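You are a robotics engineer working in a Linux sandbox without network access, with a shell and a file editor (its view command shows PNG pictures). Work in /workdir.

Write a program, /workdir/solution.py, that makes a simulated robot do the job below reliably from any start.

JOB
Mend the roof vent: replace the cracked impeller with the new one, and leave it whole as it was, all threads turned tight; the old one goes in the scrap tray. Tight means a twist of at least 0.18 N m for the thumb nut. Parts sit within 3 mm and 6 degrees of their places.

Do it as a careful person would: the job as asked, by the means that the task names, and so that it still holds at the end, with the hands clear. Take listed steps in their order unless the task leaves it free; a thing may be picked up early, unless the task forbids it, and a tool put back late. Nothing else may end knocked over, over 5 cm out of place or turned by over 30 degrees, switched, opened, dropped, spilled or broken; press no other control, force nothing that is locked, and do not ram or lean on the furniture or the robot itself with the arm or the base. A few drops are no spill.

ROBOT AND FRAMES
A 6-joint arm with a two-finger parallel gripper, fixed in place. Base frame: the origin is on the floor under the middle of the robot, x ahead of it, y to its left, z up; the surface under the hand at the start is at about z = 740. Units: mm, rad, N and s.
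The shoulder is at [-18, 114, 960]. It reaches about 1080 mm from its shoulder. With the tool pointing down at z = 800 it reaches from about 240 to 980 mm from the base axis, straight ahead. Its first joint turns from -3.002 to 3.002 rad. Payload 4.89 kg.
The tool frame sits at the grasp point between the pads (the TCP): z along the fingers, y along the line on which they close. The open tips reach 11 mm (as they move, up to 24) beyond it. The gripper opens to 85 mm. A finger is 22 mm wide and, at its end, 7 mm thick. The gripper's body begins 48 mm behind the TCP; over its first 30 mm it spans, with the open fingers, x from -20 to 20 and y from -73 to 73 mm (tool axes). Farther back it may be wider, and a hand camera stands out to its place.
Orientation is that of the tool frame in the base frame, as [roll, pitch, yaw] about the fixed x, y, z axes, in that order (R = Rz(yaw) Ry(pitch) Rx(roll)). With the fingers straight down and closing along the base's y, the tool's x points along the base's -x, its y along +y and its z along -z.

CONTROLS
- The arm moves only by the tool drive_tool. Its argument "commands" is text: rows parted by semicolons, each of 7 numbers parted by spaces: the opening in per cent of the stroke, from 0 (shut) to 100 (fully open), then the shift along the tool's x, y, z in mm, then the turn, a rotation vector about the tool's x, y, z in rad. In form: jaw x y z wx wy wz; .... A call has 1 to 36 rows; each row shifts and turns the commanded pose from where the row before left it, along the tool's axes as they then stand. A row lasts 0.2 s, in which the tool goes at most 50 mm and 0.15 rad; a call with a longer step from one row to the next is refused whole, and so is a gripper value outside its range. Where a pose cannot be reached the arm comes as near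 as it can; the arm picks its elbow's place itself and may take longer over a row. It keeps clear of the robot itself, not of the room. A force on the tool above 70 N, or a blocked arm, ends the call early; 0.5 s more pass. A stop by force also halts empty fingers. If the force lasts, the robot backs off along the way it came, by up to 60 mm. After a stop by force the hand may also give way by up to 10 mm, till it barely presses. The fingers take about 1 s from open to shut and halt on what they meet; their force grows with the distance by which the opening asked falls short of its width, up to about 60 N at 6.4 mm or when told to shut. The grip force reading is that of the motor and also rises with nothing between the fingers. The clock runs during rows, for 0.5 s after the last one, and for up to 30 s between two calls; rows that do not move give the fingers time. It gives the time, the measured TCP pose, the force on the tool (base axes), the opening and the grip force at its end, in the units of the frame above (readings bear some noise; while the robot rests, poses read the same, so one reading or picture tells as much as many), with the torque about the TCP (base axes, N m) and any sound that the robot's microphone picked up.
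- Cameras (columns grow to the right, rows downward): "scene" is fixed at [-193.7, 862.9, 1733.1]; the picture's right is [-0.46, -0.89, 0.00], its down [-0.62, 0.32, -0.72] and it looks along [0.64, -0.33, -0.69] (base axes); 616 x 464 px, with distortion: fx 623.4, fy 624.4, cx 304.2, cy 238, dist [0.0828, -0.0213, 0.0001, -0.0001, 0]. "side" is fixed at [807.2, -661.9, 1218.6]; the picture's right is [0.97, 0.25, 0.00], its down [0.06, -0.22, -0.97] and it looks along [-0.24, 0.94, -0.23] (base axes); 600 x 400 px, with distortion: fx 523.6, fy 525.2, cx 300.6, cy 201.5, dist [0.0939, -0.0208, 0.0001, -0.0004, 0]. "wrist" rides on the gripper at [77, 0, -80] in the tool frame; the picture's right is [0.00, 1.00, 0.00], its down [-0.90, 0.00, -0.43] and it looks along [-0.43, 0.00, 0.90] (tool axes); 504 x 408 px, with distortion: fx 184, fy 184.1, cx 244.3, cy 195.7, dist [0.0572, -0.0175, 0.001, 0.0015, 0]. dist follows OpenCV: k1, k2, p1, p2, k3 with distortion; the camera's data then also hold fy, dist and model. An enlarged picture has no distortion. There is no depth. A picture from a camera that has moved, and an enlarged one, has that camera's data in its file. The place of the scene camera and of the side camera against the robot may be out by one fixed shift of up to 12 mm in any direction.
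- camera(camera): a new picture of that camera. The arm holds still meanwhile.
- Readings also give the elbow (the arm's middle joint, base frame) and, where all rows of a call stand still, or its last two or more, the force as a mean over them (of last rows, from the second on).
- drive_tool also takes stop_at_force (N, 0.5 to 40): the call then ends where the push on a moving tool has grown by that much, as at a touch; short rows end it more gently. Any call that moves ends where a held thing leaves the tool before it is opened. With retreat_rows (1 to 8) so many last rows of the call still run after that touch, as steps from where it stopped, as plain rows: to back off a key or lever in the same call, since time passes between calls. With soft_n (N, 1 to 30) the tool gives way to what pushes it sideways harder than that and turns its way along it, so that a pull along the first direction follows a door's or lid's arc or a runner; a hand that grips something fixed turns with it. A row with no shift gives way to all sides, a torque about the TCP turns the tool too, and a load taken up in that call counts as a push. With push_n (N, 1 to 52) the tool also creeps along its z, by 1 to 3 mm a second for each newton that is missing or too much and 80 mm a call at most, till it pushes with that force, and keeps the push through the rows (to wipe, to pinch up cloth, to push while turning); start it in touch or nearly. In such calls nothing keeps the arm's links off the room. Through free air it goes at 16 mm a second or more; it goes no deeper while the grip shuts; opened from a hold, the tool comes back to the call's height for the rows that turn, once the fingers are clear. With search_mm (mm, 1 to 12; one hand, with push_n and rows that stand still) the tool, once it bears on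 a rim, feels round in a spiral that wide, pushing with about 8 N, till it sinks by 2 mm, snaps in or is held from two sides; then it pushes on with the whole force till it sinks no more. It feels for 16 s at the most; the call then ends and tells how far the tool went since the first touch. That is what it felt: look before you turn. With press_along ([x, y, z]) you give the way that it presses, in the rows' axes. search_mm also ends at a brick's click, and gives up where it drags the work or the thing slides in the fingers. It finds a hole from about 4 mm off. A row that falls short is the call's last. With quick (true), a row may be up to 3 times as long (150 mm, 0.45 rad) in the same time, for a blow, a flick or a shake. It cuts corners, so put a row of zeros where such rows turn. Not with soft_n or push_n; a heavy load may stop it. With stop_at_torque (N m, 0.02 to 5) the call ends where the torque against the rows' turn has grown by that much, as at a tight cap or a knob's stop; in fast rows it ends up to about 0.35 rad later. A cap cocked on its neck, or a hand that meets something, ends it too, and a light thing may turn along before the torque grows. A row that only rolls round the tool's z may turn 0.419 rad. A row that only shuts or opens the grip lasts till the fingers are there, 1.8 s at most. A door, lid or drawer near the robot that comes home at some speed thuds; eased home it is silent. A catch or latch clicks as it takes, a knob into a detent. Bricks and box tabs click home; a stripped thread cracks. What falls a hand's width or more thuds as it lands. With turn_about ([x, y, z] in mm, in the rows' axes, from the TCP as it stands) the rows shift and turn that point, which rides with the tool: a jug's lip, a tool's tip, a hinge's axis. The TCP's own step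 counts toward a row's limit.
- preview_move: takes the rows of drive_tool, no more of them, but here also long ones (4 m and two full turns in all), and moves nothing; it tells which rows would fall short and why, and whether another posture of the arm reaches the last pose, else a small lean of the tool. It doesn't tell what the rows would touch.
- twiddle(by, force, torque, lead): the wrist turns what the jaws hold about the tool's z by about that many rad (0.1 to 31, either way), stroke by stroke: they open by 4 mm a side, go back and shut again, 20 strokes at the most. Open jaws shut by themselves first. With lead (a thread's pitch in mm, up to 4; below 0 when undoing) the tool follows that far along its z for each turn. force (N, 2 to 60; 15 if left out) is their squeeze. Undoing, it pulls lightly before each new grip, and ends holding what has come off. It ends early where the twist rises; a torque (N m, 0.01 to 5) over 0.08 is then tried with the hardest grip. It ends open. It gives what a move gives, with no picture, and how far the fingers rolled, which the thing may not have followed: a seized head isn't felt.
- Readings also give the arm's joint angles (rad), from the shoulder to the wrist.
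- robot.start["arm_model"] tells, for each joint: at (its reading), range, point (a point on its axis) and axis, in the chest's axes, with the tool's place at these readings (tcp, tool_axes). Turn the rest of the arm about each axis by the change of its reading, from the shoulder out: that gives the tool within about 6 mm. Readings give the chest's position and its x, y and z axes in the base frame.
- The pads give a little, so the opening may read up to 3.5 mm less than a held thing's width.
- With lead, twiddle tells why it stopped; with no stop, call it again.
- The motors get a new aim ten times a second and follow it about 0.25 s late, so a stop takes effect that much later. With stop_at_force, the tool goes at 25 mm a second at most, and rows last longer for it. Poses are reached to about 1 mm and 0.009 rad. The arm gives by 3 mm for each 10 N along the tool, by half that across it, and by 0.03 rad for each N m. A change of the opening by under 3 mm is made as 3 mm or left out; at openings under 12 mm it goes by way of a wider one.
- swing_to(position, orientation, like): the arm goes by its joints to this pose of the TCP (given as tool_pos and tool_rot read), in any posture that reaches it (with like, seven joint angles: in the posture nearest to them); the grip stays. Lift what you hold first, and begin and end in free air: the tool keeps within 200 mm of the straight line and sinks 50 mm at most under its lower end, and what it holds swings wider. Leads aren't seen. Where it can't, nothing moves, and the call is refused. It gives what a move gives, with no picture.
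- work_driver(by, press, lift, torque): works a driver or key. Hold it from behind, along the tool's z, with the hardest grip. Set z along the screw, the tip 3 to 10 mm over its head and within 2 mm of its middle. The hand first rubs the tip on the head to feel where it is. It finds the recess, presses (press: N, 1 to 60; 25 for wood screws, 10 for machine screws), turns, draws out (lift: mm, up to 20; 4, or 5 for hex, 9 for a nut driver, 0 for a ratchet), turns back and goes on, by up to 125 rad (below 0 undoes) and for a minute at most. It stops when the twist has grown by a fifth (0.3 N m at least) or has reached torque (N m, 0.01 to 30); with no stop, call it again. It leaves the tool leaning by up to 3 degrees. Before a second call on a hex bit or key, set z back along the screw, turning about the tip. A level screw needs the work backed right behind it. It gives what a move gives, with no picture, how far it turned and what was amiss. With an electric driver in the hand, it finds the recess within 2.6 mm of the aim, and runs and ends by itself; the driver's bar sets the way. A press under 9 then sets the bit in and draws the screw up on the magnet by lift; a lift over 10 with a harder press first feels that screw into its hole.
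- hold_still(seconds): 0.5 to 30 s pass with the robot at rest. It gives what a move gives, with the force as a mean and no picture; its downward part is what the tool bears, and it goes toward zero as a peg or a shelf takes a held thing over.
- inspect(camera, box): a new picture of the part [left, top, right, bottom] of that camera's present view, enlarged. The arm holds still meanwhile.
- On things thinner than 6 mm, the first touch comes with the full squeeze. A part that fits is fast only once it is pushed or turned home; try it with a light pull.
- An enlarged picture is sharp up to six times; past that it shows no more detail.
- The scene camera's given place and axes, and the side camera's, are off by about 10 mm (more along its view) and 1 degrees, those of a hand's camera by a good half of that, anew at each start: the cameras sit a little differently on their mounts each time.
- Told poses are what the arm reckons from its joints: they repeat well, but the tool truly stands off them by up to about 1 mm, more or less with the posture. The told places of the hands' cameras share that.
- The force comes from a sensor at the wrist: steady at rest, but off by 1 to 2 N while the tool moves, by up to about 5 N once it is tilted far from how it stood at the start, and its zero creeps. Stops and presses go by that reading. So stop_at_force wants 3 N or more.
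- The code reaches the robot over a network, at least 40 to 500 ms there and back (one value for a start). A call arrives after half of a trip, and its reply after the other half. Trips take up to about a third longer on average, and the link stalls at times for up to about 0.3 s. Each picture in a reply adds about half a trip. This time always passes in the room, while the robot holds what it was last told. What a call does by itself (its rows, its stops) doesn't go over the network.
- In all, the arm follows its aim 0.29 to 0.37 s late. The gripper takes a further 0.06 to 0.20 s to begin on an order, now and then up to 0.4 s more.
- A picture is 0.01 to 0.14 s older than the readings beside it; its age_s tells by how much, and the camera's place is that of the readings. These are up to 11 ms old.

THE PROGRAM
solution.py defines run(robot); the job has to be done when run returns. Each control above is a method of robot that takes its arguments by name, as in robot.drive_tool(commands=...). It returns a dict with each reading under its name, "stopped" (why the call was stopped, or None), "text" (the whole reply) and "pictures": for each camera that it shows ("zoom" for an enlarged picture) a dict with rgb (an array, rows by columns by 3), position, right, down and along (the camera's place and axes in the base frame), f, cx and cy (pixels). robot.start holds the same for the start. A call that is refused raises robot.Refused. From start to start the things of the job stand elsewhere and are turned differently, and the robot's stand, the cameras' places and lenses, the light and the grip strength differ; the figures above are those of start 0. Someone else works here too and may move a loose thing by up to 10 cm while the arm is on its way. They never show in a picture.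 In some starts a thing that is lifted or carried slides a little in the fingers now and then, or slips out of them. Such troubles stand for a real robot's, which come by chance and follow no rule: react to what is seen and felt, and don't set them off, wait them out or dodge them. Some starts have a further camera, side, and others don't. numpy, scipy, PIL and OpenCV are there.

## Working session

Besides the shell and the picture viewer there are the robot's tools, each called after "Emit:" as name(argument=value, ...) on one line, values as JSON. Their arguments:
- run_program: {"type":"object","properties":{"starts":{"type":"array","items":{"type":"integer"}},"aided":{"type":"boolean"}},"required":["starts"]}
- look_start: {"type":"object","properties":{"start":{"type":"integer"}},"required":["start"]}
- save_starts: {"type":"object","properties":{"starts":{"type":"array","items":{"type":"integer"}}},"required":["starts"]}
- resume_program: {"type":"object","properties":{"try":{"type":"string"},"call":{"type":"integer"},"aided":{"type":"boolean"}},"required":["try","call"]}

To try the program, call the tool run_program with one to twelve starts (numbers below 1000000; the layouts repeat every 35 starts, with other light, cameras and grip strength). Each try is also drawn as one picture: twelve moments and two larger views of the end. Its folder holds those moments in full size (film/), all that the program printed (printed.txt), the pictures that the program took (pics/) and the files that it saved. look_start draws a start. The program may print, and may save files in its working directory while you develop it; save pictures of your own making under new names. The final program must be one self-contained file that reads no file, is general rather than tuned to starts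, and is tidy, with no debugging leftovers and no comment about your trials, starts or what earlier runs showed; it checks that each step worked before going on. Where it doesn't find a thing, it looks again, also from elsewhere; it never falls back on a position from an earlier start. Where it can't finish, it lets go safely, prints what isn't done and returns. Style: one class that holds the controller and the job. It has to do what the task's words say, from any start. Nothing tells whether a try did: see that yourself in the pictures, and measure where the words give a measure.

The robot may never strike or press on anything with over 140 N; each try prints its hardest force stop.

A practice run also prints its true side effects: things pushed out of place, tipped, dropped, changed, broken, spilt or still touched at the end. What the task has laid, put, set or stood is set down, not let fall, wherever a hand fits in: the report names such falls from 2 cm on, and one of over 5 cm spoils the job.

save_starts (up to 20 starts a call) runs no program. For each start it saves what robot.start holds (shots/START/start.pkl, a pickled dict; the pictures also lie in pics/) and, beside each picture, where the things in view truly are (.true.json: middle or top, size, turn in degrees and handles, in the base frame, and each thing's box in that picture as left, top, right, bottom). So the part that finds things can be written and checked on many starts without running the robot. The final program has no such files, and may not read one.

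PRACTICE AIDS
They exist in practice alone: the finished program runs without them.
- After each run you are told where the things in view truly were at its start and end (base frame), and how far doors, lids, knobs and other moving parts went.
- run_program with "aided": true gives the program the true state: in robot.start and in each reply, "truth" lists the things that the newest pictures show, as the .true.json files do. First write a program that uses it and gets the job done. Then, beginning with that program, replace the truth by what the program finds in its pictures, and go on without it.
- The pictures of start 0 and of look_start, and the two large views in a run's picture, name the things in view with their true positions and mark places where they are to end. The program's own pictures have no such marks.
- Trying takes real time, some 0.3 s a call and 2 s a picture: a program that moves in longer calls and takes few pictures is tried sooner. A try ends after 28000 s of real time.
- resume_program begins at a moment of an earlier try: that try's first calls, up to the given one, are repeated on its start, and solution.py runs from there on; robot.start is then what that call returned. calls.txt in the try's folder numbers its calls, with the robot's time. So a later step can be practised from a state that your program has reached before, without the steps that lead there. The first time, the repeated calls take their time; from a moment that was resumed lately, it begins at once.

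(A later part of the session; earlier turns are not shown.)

View /workdir/runs/070_start1064/film.png

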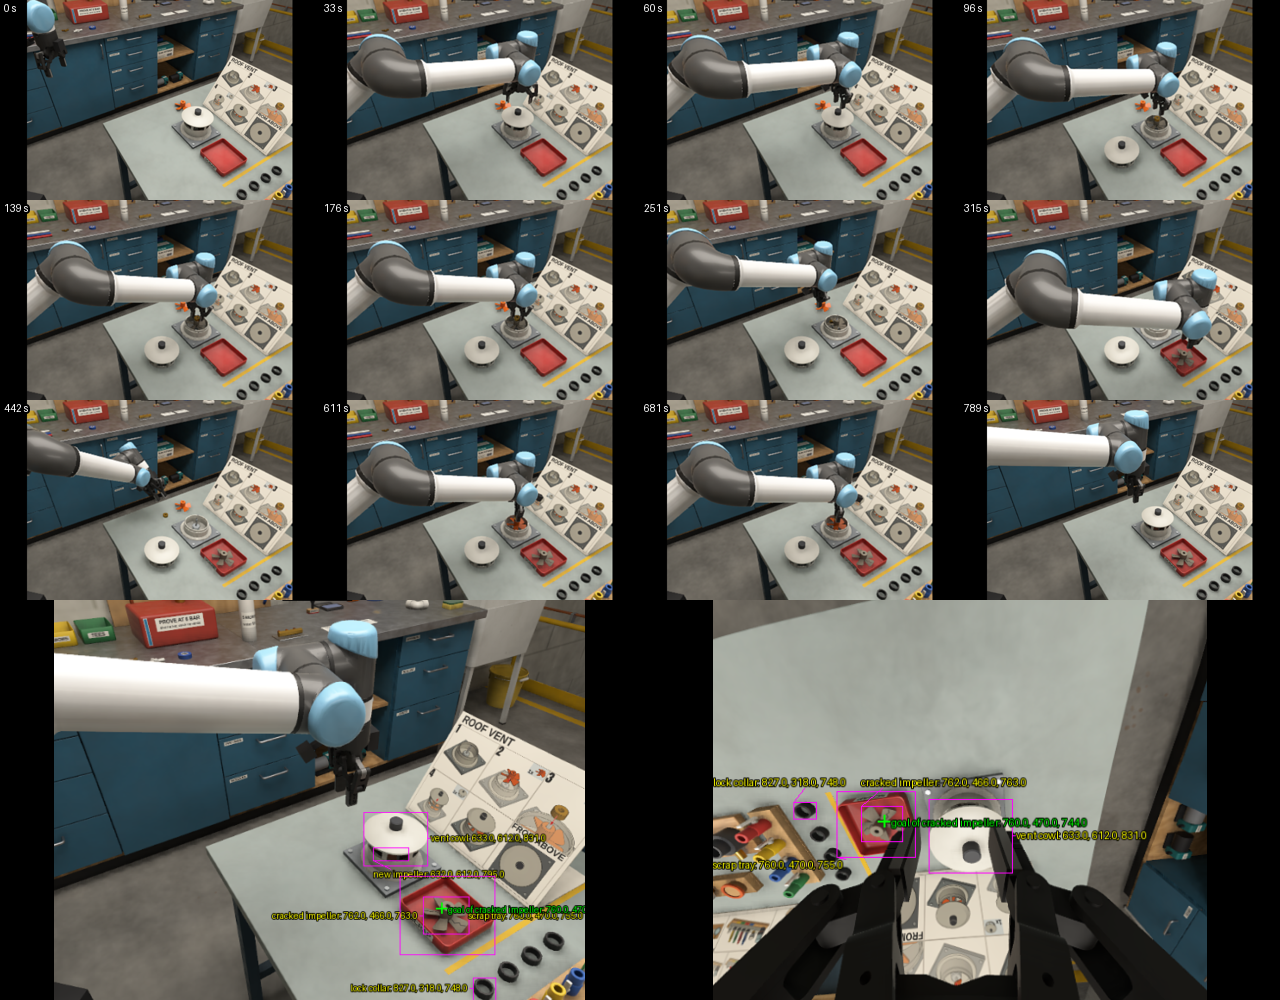

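View /workdir/runs/070_start1067/film.png

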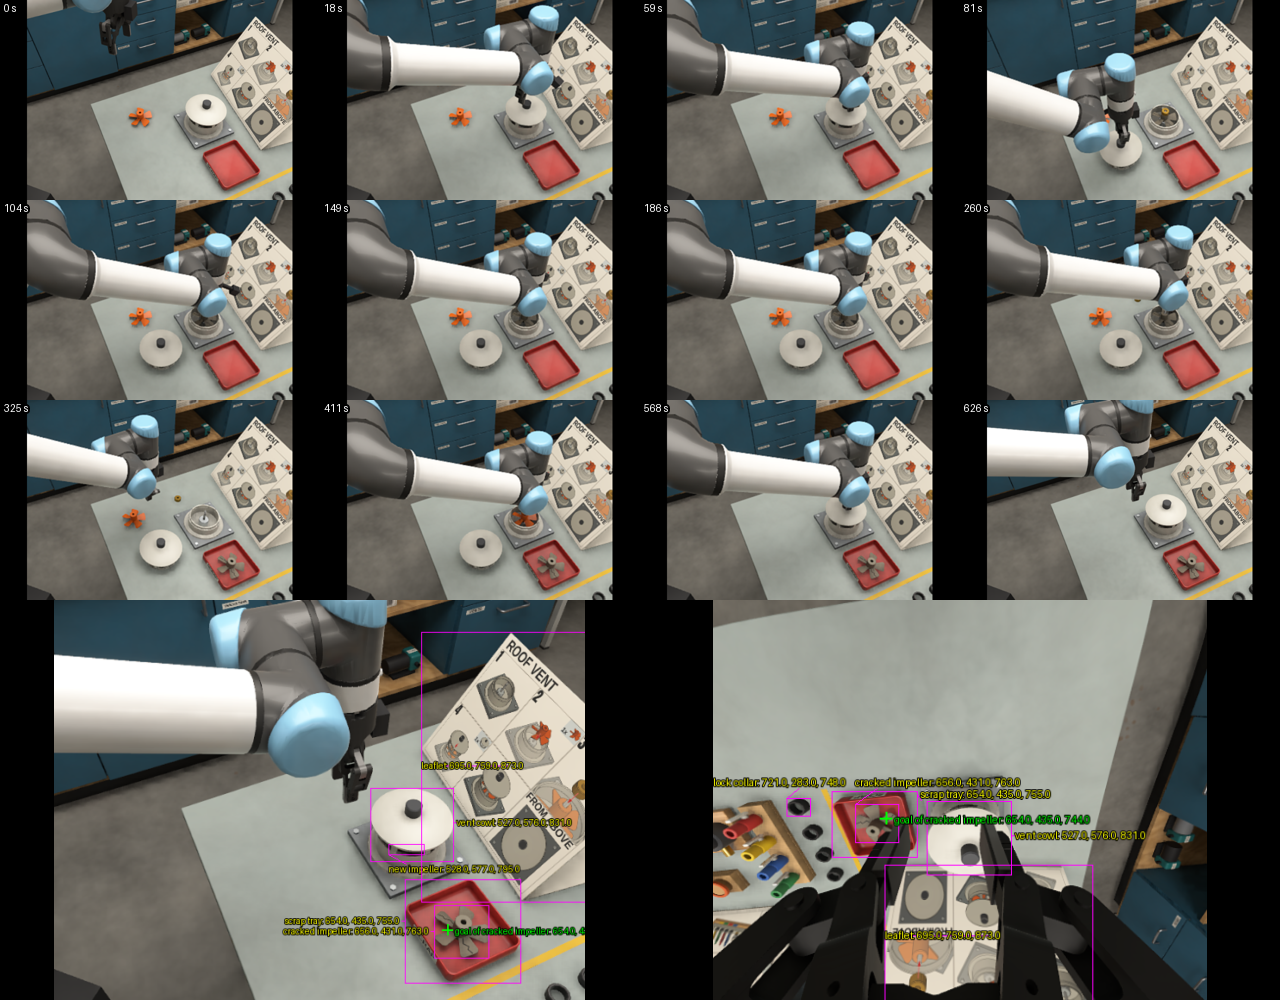

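Emit:
run_program(starts=[1072,1073,1074,1075,1076,1077,1078,1079,1080,1081,1082,1083])

```text
start 1072: the program ran to its end; ended at 622 s after 302 calls; force stops 0; side effects: none; picture: runs/071_start1072/film.png
truly, at the start (base frame, mm): new impeller middle [385.0, 648.0, 759.0], turned 76.0 degrees; vent cowl middle [598.0, 576.0, 831.0], turned -45.0 degrees; cracked impeller middle [598.0, 575.0, 795.0], turned -45.0 degrees; scrap top [725.0, 435.0, 744.0], turned -45.0 degrees
truly, at the end (base frame, mm): new impeller middle [599.0, 577.0, 795.0], turned 27.0 degrees; vent cowl middle [598.0, 576.0, 831.0], turned -45.0 degrees; cracked impeller middle [727.0, 432.0, 763.0], turned -59.0 degrees; scrap top [725.0, 435.0, 744.0], turned -45.0 degrees; scrap tray middle [725.0, 435.0, 755.0], turned -45.0 degrees; lock collar middle [792.0, 283.0, 748.0], turned -45.0 degrees
The vent is mended.

start 1073: the program ran to its end; ended at 683 s after 304 calls; force stops 0; side effects: none; picture: runs/071_start1073/film.png
truly, at the start (base frame, mm): new impeller middle [432.0, 525.0, 759.0], turned 85.0 degrees; vent cowl middle [598.0, 647.0, 831.0], turned -45.0 degrees; cracked impeller middle [598.0, 646.0, 795.0], turned -45.0 degrees; scrap top [725.0, 506.0, 744.0], turned -45.0 degrees
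truly, at the end (base frame, mm): new impeller middle [597.0, 649.0, 795.0], turned 99.0 degrees; vent cowl middle [598.0, 647.0, 831.0], turned -45.0 degrees; cracked impeller middle [727.0, 502.0, 763.0], turned -58.0 degrees; scrap top [725.0, 506.0, 744.0], turned -45.0 degrees; scrap tray middle [725.0, 506.0, 755.0], turned -45.0 degrees; lock collar middle [792.0, 354.0, 748.0], turned -45.0 degrees; leaflet middle [813.0, 790.0, 873.0], turned -39.0 degrees
Setback: the new impeller slipped out of the fingers
Taking the new impeller again
The vent is mended.

start 1074: the program ran to its end; ended at 664 s after 287 calls; force stops 0; side effects: none; picture: runs/071_start1074/film.png
truly, at the start (base frame, mm): new impeller middle [571.0, 699.0, 759.0], turned 153.0 degrees; vent cowl middle [704.0, 541.0, 831.0], turned -45.0 degrees; cracked impeller middle [705.0, 540.0, 795.0], turned -45.0 degrees; scrap top [831.0, 400.0, 744.0], turned -45.0 degrees
truly, at the end (base frame, mm): new impeller middle [702.0, 542.0, 795.0], turned 171.0 degrees; vent cowl middle [704.0, 541.0, 831.0], turned -45.0 degrees; cracked impeller middle [833.0, 396.0, 763.0], turned -57.0 degrees; scrap top [831.0, 400.0, 744.0], turned -45.0 degrees; scrap tray middle [831.0, 400.0, 755.0], turned -45.0 degrees
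The vent is mended.

start 1075: the program ran to its end; ended at 629 s after 312 calls; force stops 0; side effects: none; picture: runs/071_start1075/film.png
truly, at the start (base frame, mm): new impeller middle [469.0, 824.0, 759.0], turned -63.0 degrees; vent cowl middle [598.0, 647.0, 831.0], turned -45.0 degrees; cracked impeller middle [598.0, 646.0, 795.0], turned -45.0 degrees; scrap top [725.0, 506.0, 744.0], turned -45.0 degrees
truly, at the end (base frame, mm): new impeller middle [598.0, 646.0, 795.0], turned -42.0 degrees; vent cowl middle [598.0, 647.0, 831.0], turned -45.0 degrees; cracked impeller middle [728.0, 502.0, 763.0], turned -58.0 degrees; scrap top [725.0, 506.0, 744.0], turned -45.0 degrees; scrap tray middle [725.0, 506.0, 755.0], turned -45.0 degrees; lock collar middle [792.0, 354.0, 748.0], turned -45.0 degrees; leaflet middle [791.0, 819.0, 873.0], turned -29.0 degrees
The vent is mended.

start 1076: the program ran to its end; ended at 542 s after 296 calls; force stops 0; side effects: none; picture: runs/071_start1076/film.png
truly, at the start (base frame, mm): new impeller middle [526.0, 637.0, 759.0], turned 75.0 degrees; vent cowl middle [668.0, 506.0, 831.0], turned -45.0 degrees; cracked impeller middle [669.0, 505.0, 795.0], turned -45.0 degrees; scrap top [795.0, 364.0, 744.0], turned -45.0 degrees; scrap tray middle [795.0, 364.0, 755.0], turned -45.0 degrees; lock collar middle [863.0, 212.0, 748.0], turned -45.0 degrees
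truly, at the end (base frame, mm): new impeller middle [669.0, 506.0, 795.0], turned 27.0 degrees; vent cowl middle [668.0, 506.0, 831.0], turned -45.0 degrees; cracked impeller middle [798.0, 361.0, 763.0], turned -58.0 degrees; scrap top [795.0, 364.0, 744.0], turned -45.0 degrees; scrap tray middle [795.0, 364.0, 755.0], turned -45.0 degrees; leaflet middle [813.0, 719.0, 873.0], turned -30.0 degrees
The vent is mended.

start 1077: the program ran to its end; ended at 647 s after 362 calls; force stops 0; side effects: none; picture: runs/071_start1077/film.png
truly, at the start (base frame, mm): new impeller middle [521.0, 760.0, 759.0], turned 81.0 degrees; vent cowl middle [668.0, 647.0, 831.0], turned -45.0 degrees; cracked impeller middle [669.0, 646.0, 795.0], turned -45.0 degrees; scrap top [795.0, 506.0, 744.0], turned -45.0 degrees
truly, at the end (base frame, mm): new impeller middle [668.0, 649.0, 795.0], turned 99.0 degrees; vent cowl middle [668.0, 647.0, 831.0], turned -44.0 degrees; cracked impeller middle [798.0, 501.0, 763.0], turned -57.0 degrees; scrap top [795.0, 506.0, 744.0], turned -45.0 degrees; scrap tray middle [795.0, 506.0, 755.0], turned -45.0 degrees; leaflet middle [853.0, 808.0, 873.0], turned -37.0 degrees; lock collar middle [863.0, 354.0, 748.0], turned -45.0 degrees
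Setback: the thumb nut slipped out of the fingers
Taking the thumb nut again
Setback: the cowl slipped out of the fingers
Taking the cowl again
Taking the cowl again
The vent is mended.

start 1078: the program ran to its end; ended at 601 s after 300 calls; force stops 0; side effects: none; picture: runs/071_start1078/film.png
truly, at the start (base frame, mm): new impeller middle [604.0, 624.0, 759.0], turned -9.0 degrees; vent cowl middle [703.0, 541.0, 831.0], turned -45.0 degrees; cracked impeller middle [704.0, 540.0, 795.0], turned -45.0 degrees; scrap top [831.0, 400.0, 744.0], turned -45.0 degrees
truly, at the end (base frame, mm): new impeller middle [704.0, 541.0, 795.0], turned -44.0 degrees; vent cowl middle [703.0, 541.0, 831.0], turned -45.0 degrees; cracked impeller middle [833.0, 397.0, 763.0], turned -57.0 degrees; scrap top [831.0, 400.0, 744.0], turned -45.0 degrees; scrap tray middle [831.0, 400.0, 755.0], turned -45.0 degrees; leaflet middle [897.0, 717.0, 873.0], turned -46.0 degrees
The vent is mended.

start 1079: the program ran to its end; ended at 540 s after 293 calls; force stops 0; side effects: none; picture: runs/071_start1079/film.png
truly, at the start (base frame, mm): new impeller middle [376.0, 518.0, 759.0], turned -133.0 degrees; vent cowl middle [562.0, 541.0, 831.0], turned -45.0 degrees; cracked impeller middle [563.0, 540.0, 795.0], turned -45.0 degrees; scrap top [689.0, 400.0, 744.0], turned -45.0 degrees
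truly, at the end (base frame, mm): new impeller middle [562.0, 540.0, 795.0], turned -117.0 degrees; vent cowl middle [562.0, 541.0, 831.0], turned -45.0 degrees; cracked impeller middle [691.0, 397.0, 763.0], turned -60.0 degrees; scrap top [689.0, 400.0, 744.0], turned -45.0 degrees; scrap tray middle [689.0, 400.0, 755.0], turned -45.0 degrees; lock collar middle [757.0, 247.0, 748.0], turned -45.0 degrees
The vent is mended.

start 1080: the program ran to its end; ended at 659 s after 348 calls; force stops 0; side effects: none; picture: runs/071_start1080/film.png
truly, at the start (base frame, mm): new impeller middle [418.0, 589.0, 759.0], turned 79.0 degrees; vent cowl middle [633.0, 541.0, 831.0], turned -45.0 degrees; cracked impeller middle [634.0, 540.0, 795.0], turned -45.0 degrees; scrap top [760.0, 400.0, 744.0], turned -45.0 degrees; red valve middle [887.0, 194.0, 779.0], turned -45.0 degrees; lock collar middle [827.0, 247.0, 748.0], turned -45.0 degrees
truly, at the end (base frame, mm): new impeller middle [633.0, 542.0, 795.0], turned 99.0 degrees; vent cowl middle [633.0, 541.0, 831.0], turned -46.0 degrees; cracked impeller middle [762.0, 397.0, 763.0], turned -58.0 degrees; scrap top [760.0, 400.0, 744.0], turned -45.0 degrees; scrap tray middle [760.0, 400.0, 755.0], turned -45.0 degrees; leaflet middle [856.0, 652.0, 873.0], turned -32.0 degrees; lock collar middle [827.0, 247.0, 748.0], turned -45.0 degrees
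Setback: the cowl slipped out of the fingers
Taking the cowl again
Setback: the thumb nut slipped out of the fingers
Taking the thumb nut again
Setback: the cowl slipped out of the fingers
Taking the cowl again
The vent is mended.

start 1081: the program ran to its end; ended at 545 s after 280 calls; force stops 0; side effects: none; picture: runs/071_start1081/film.png
truly, at the start (base frame, mm): new impeller middle [410.0, 533.0, 759.0], turned -128.0 degrees; vent cowl middle [562.0, 612.0, 831.0], turned -45.0 degrees; cracked impeller middle [563.0, 611.0, 795.0], turned -45.0 degrees; scrap top [689.0, 470.0, 744.0], turned -45.0 degrees
truly, at the end (base frame, mm): new impeller middle [562.0, 610.0, 795.0], turned -117.0 degrees; vent cowl middle [562.0, 612.0, 831.0], turned -45.0 degrees; cracked impeller middle [691.0, 467.0, 763.0], turned -59.0 degrees; scrap top [689.0, 470.0, 744.0], turned -45.0 degrees; scrap tray middle [689.0, 470.0, 755.0], turned -45.0 degrees; lock collar middle [757.0, 318.0, 748.0], turned -45.0 degrees
The vent is mended.

start 1082: the program ran to its end; ended at 644 s after 340 calls; force stops 0; side effects: none; picture: runs/071_start1082/film.png
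truly, at the start (base frame, mm): new impeller middle [467.0, 646.0, 759.0], turned 117.0 degrees; vent cowl middle [668.0, 576.0, 831.0], turned -45.0 degrees; cracked impeller middle [669.0, 575.0, 795.0], turned -45.0 degrees; scrap top [795.0, 435.0, 744.0], turned -45.0 degrees
truly, at the end (base frame, mm): new impeller middle [668.0, 578.0, 795.0], turned 102.0 degrees; vent cowl middle [668.0, 576.0, 831.0], turned -45.0 degrees; cracked impeller middle [797.0, 431.0, 763.0], turned -57.0 degrees; scrap top [795.0, 435.0, 744.0], turned -45.0 degrees; scrap tray middle [795.0, 435.0, 755.0], turned -45.0 degrees; lock collar middle [863.0, 283.0, 748.0], turned -45.0 degrees
Setback: the cowl slipped out of the fingers
Taking the cowl again
Taking the cowl again
The vent is mended.

start 1083: the program ran to its end; ended at 617 s after 289 calls; force stops 0; side effects: none; picture: runs/071_start1083/film.png
truly, at the start (base frame, mm): new impeller middle [438.0, 734.0, 759.0], turned 28.0 degrees; vent cowl middle [598.0, 647.0, 831.0], turned -45.0 degrees; cracked impeller middle [598.0, 646.0, 795.0], turned -45.0 degrees; scrap top [725.0, 506.0, 744.0], turned -45.0 degrees
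truly, at the end (base frame, mm): new impeller middle [599.0, 648.0, 795.0], turned 27.0 degrees; vent cowl middle [598.0, 647.0, 831.0], turned -45.0 degrees; cracked impeller middle [726.0, 502.0, 763.0], turned -58.0 degrees; scrap top [725.0, 506.0, 744.0], turned -45.0 degrees; scrap tray middle [725.0, 506.0, 755.0], turned -45.0 degrees; lock collar middle [792.0, 354.0, 748.0], turned -45.0 degrees; leaflet middle [796.0, 810.0, 873.0], turned -28.0 degrees
The vent is mended.
```

Emit:
run_program(starts=[1084,1085,1086,1087,1088,1089,1090,1091,1092,1093,1094])

```text
start 1084: the program ran to its end; ended at 521 s after 294 calls; force stops 0; side effects: none; picture: runs/072_start1084/film.png
truly, at the start (base frame, mm): new impeller middle [488.0, 707.0, 759.0], turned 69.0 degrees; vent cowl middle [597.0, 577.0, 831.0], turned -45.0 degrees; cracked impeller middle [598.0, 576.0, 795.0], turned -45.0 degrees; scrap top [725.0, 435.0, 744.0], turned -45.0 degrees
truly, at the end (base frame, mm): new impeller middle [599.0, 577.0, 795.0], turned 27.0 degrees; vent cowl middle [597.0, 577.0, 831.0], turned -45.0 degrees; cracked impeller middle [726.0, 432.0, 763.0], turned -58.0 degrees; scrap top [725.0, 435.0, 744.0], turned -45.0 degrees; scrap tray middle [725.0, 435.0, 755.0], turned -45.0 degrees; leaflet middle [705.0, 767.0, 873.0], turned -40.0 degrees; lock collar middle [792.0, 283.0, 748.0], turned -45.0 degrees
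The vent is mended.

start 1085: the program ran to its end; ended at 646 s after 314 calls; force stops 0; side effects: none; picture: runs/072_start1085/film.png
truly, at the start (base frame, mm): new impeller middle [461.0, 475.0, 759.0], turned -95.0 degrees; vent cowl middle [597.0, 577.0, 831.0], turned -45.0 degrees; cracked impeller middle [598.0, 576.0, 795.0], turned -45.0 degrees; scrap top [725.0, 435.0, 744.0], turned -45.0 degrees
truly, at the end (base frame, mm): new impeller middle [597.0, 575.0, 795.0], turned -116.0 degrees; vent cowl middle [597.0, 577.0, 831.0], turned -45.0 degrees; cracked impeller middle [727.0, 432.0, 763.0], turned -59.0 degrees; scrap top [725.0, 435.0, 744.0], turned -45.0 degrees; scrap tray middle [725.0, 435.0, 755.0], turned -45.0 degrees; leaflet middle [789.0, 722.0, 873.0], turned -51.0 degrees; lock collar middle [792.0, 283.0, 748.0], turned -45.0 degrees
The vent is mended.

start 1086: the program ran to its end; ended at 590 s after 299 calls; force stops 0; side effects: none; picture: runs/072_start1086/film.png
truly, at the start (base frame, mm): new impeller middle [357.0, 739.0, 759.0], turned -54.0 degrees; vent cowl middle [491.0, 612.0, 831.0], turned -45.0 degrees; cracked impeller middle [492.0, 611.0, 795.0], turned -45.0 degrees; scrap top [619.0, 470.0, 744.0], turned -45.0 degrees; red valve middle [745.0, 265.0, 779.0], turned -45.0 degrees
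truly, at the end (base frame, mm): new impeller middle [492.0, 611.0, 795.0], turned -45.0 degrees; vent cowl middle [491.0, 612.0, 831.0], turned -48.0 degrees; cracked impeller middle [620.0, 466.0, 763.0], turned -60.0 degrees; scrap top [619.0, 470.0, 744.0], turned -45.0 degrees; scrap tray middle [619.0, 470.0, 755.0], turned -45.0 degrees; lock collar middle [686.0, 318.0, 748.0], turned -45.0 degrees; lock collar middle [732.0, 365.0, 748.0], turned -45.0 degrees; leaflet middle [626.0, 832.0, 873.0], turned -47.0 degrees
The vent is mended.

start 1087: the program ran to its end; ended at 540 s after 291 calls; force stops 0; side effects: none; picture: runs/072_start1087/film.png
truly, at the start (base frame, mm): new impeller middle [538.0, 726.0, 759.0], turned 45.0 degrees; vent cowl middle [703.0, 612.0, 831.0], turned -45.0 degrees; cracked impeller middle [704.0, 611.0, 795.0], turned -45.0 degrees; scrap top [831.0, 471.0, 744.0], turned -45.0 degrees
truly, at the end (base frame, mm): new impeller middle [704.0, 613.0, 795.0], turned 27.0 degrees; vent cowl middle [703.0, 612.0, 831.0], turned -45.0 degrees; cracked impeller middle [833.0, 468.0, 763.0], turned -57.0 degrees; scrap top [831.0, 471.0, 744.0], turned -45.0 degrees; scrap tray middle [831.0, 471.0, 755.0], turned -45.0 degrees; leaflet middle [930.0, 728.0, 873.0], turned -50.0 degrees; lock collar middle [898.0, 319.0, 748.0], turned -45.0 degrees
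The vent is mended.

start 1088: the program ran to its end; ended at 667 s after 296 calls; force stops 0; side effects: none; picture: runs/072_start1088/film.png
truly, at the start (base frame, mm): new impeller middle [410.0, 746.0, 759.0], turned 128.0 degrees; vent cowl middle [562.0, 683.0, 831.0], turned -45.0 degrees; cracked impeller middle [563.0, 682.0, 795.0], turned -45.0 degrees; scrap top [689.0, 541.0, 744.0], turned -45.0 degrees; red valve middle [816.0, 335.0, 779.0], turned -45.0 degrees
truly, at the end (base frame, mm): new impeller middle [561.0, 684.0, 795.0], turned 100.0 degrees; vent cowl middle [562.0, 683.0, 831.0], turned -45.0 degrees; cracked impeller middle [692.0, 538.0, 763.0], turned -58.0 degrees; scrap top [689.0, 541.0, 744.0], turned -45.0 degrees; scrap tray middle [689.0, 541.0, 755.0], turned -45.0 degrees; lock collar middle [756.0, 389.0, 748.0], turned -45.0 degrees; leaflet middle [761.0, 849.0, 873.0], turned -30.0 degrees; lock collar middle [803.0, 436.0, 748.0], turned -45.0 degrees
The vent is mended.

start 1089: the program ran to its end; ended at 526 s after 290 calls; force stops 0; side effects: none; picture: runs/072_start1089/film.png
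truly, at the start (base frame, mm): new impeller middle [558.0, 758.0, 759.0], turned 161.0 degrees; vent cowl middle [704.0, 612.0, 831.0], turned -45.0 degrees; cracked impeller middle [705.0, 611.0, 795.0], turned -45.0 degrees; scrap top [831.0, 470.0, 744.0], turned -45.0 degrees
truly, at the end (base frame, mm): new impeller middle [702.0, 612.0, 795.0], turned 171.0 degrees; vent cowl middle [704.0, 612.0, 831.0], turned -45.0 degrees; cracked impeller middle [833.0, 467.0, 763.0], turned -56.0 degrees; scrap top [831.0, 470.0, 744.0], turned -45.0 degrees; scrap tray middle [831.0, 470.0, 755.0], turned -45.0 degrees; lock collar middle [898.0, 318.0, 748.0], turned -45.0 degrees
The vent is mended.

start 1090: the program ran to its end; ended at 728 s after 319 calls; force stops 0; side effects: none; picture: runs/072_start1090/film.png
truly, at the start (base frame, mm): new impeller middle [450.0, 483.0, 759.0], turned 97.0 degrees; vent cowl middle [668.0, 506.0, 831.0], turned -45.0 degrees; cracked impeller middle [669.0, 505.0, 795.0], turned -45.0 degrees; scrap top [795.0, 364.0, 744.0], turned -45.0 degrees
truly, at the end (base frame, mm): new impeller middle [668.0, 507.0, 795.0], turned 99.0 degrees; vent cowl middle [668.0, 506.0, 831.0], turned -44.0 degrees; cracked impeller middle [794.0, 365.0, 763.0], turned -57.0 degrees; scrap top [795.0, 364.0, 744.0], turned -45.0 degrees; scrap tray middle [795.0, 364.0, 755.0], turned -45.0 degrees; leaflet middle [861.0, 672.0, 873.0], turned -45.0 degrees
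Setback: the cowl slipped out of the fingers
Taking the cowl again
The vent is mended.

start 1091: the program ran to its end; ended at 525 s after 285 calls; force stops 0; side effects: none; picture: runs/072_start1091/film.png
truly, at the start (base frame, mm): new impeller middle [510.0, 722.0, 759.0], turned -9.0 degrees; vent cowl middle [668.0, 647.0, 831.0], turned -45.0 degrees; cracked impeller middle [669.0, 646.0, 795.0], turned -45.0 degrees; scrap top [795.0, 506.0, 744.0], turned -45.0 degrees
truly, at the end (base frame, mm): new impeller middle [669.0, 647.0, 795.0], turned -45.0 degrees; vent cowl middle [668.0, 647.0, 831.0], turned -45.0 degrees; cracked impeller middle [797.0, 502.0, 763.0], turned -57.0 degrees; scrap top [795.0, 506.0, 744.0], turned -45.0 degrees; scrap tray middle [795.0, 506.0, 755.0], turned -45.0 degrees; lock collar middle [863.0, 354.0, 748.0], turned -45.0 degrees; leaflet middle [846.0, 834.0, 873.0], turned -34.0 degrees
The vent is mended.

start 1092: the program ran to its end; ended at 557 s after 295 calls; force stops 0; side effects: none; picture: runs/072_start1092/film.png
truly, at the start (base frame, mm): new impeller middle [509.0, 692.0, 759.0], turned 0.0 degrees; vent cowl middle [704.0, 612.0, 831.0], turned -45.0 degrees; cracked impeller middle [705.0, 611.0, 795.0], turned -45.0 degrees; scrap top [831.0, 470.0, 744.0], turned -45.0 degrees
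truly, at the end (base frame, mm): new impeller middle [705.0, 610.0, 795.0], turned -45.0 degrees; vent cowl middle [704.0, 612.0, 831.0], turned -45.0 degrees; cracked impeller middle [833.0, 466.0, 763.0], turned -56.0 degrees; scrap top [831.0, 470.0, 744.0], turned -45.0 degrees; scrap tray middle [831.0, 470.0, 755.0], turned -45.0 degrees
The vent is mended.

start 1093: the program ran to its end; ended at 678 s after 296 calls; force stops 0; side effects: none; picture: runs/072_start1093/film.png
truly, at the start (base frame, mm): new impeller middle [529.0, 698.0, 759.0], turned 96.0 degrees; vent cowl middle [704.0, 612.0, 831.0], turned -45.0 degrees; cracked impeller middle [705.0, 611.0, 795.0], turned -45.0 degrees; scrap top [831.0, 470.0, 744.0], turned -45.0 degrees
truly, at the end (base frame, mm): new impeller middle [703.0, 613.0, 795.0], turned 99.0 degrees; vent cowl middle [704.0, 612.0, 831.0], turned -45.0 degrees; cracked impeller middle [833.0, 467.0, 763.0], turned -56.0 degrees; scrap top [831.0, 470.0, 744.0], turned -45.0 degrees; scrap tray middle [831.0, 470.0, 755.0], turned -45.0 degrees; leaflet middle [824.0, 806.0, 873.0], turned -39.0 degrees; lock collar middle [898.0, 318.0, 748.0], turned -45.0 degrees
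The vent is mended.

start 1094: the program ran to its end; ended at 568 s after 287 calls; force stops 0; side effects: none; picture: runs/072_start1094/film.png
truly, at the start (base frame, mm): new impeller middle [538.0, 691.0, 759.0], turned 29.0 degrees; vent cowl middle [703.0, 612.0, 831.0], turned -45.0 degrees; cracked impeller middle [704.0, 611.0, 795.0], turned -45.0 degrees; scrap top [831.0, 471.0, 744.0], turned -45.0 degrees
truly, at the end (base frame, mm): new impeller middle [704.0, 613.0, 795.0], turned 27.0 degrees; vent cowl middle [703.0, 612.0, 831.0], turned -45.0 degrees; cracked impeller middle [832.0, 467.0, 763.0], turned -56.0 degrees; scrap top [831.0, 471.0, 744.0], turned -45.0 degrees; scrap tray middle [831.0, 471.0, 755.0], turned -45.0 degrees
The vent is mended.
```

```bash
cd /workdir; cmp solution.py dev/main.py && echo same; ls -d runs/07[012]_start* | wc -l; grep -l "vent is mended" runs/07[012]_start*/printed.txt | wc -l; grep -l slipped runs/07[012]_start*/printed.txt | wc -l; cat runs/07[012]_start*/printed.txt | grep Setback | sort | uniq -c
```

```text
same
35
35
9
      7 Setback: the cowl slipped out of the fingers
      3 Setback: the new impeller slipped out of the fingers
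      1 Setback: the thumb nut lies under the blades
      3 Setback: the thumb nut slipped out of the fingers
```

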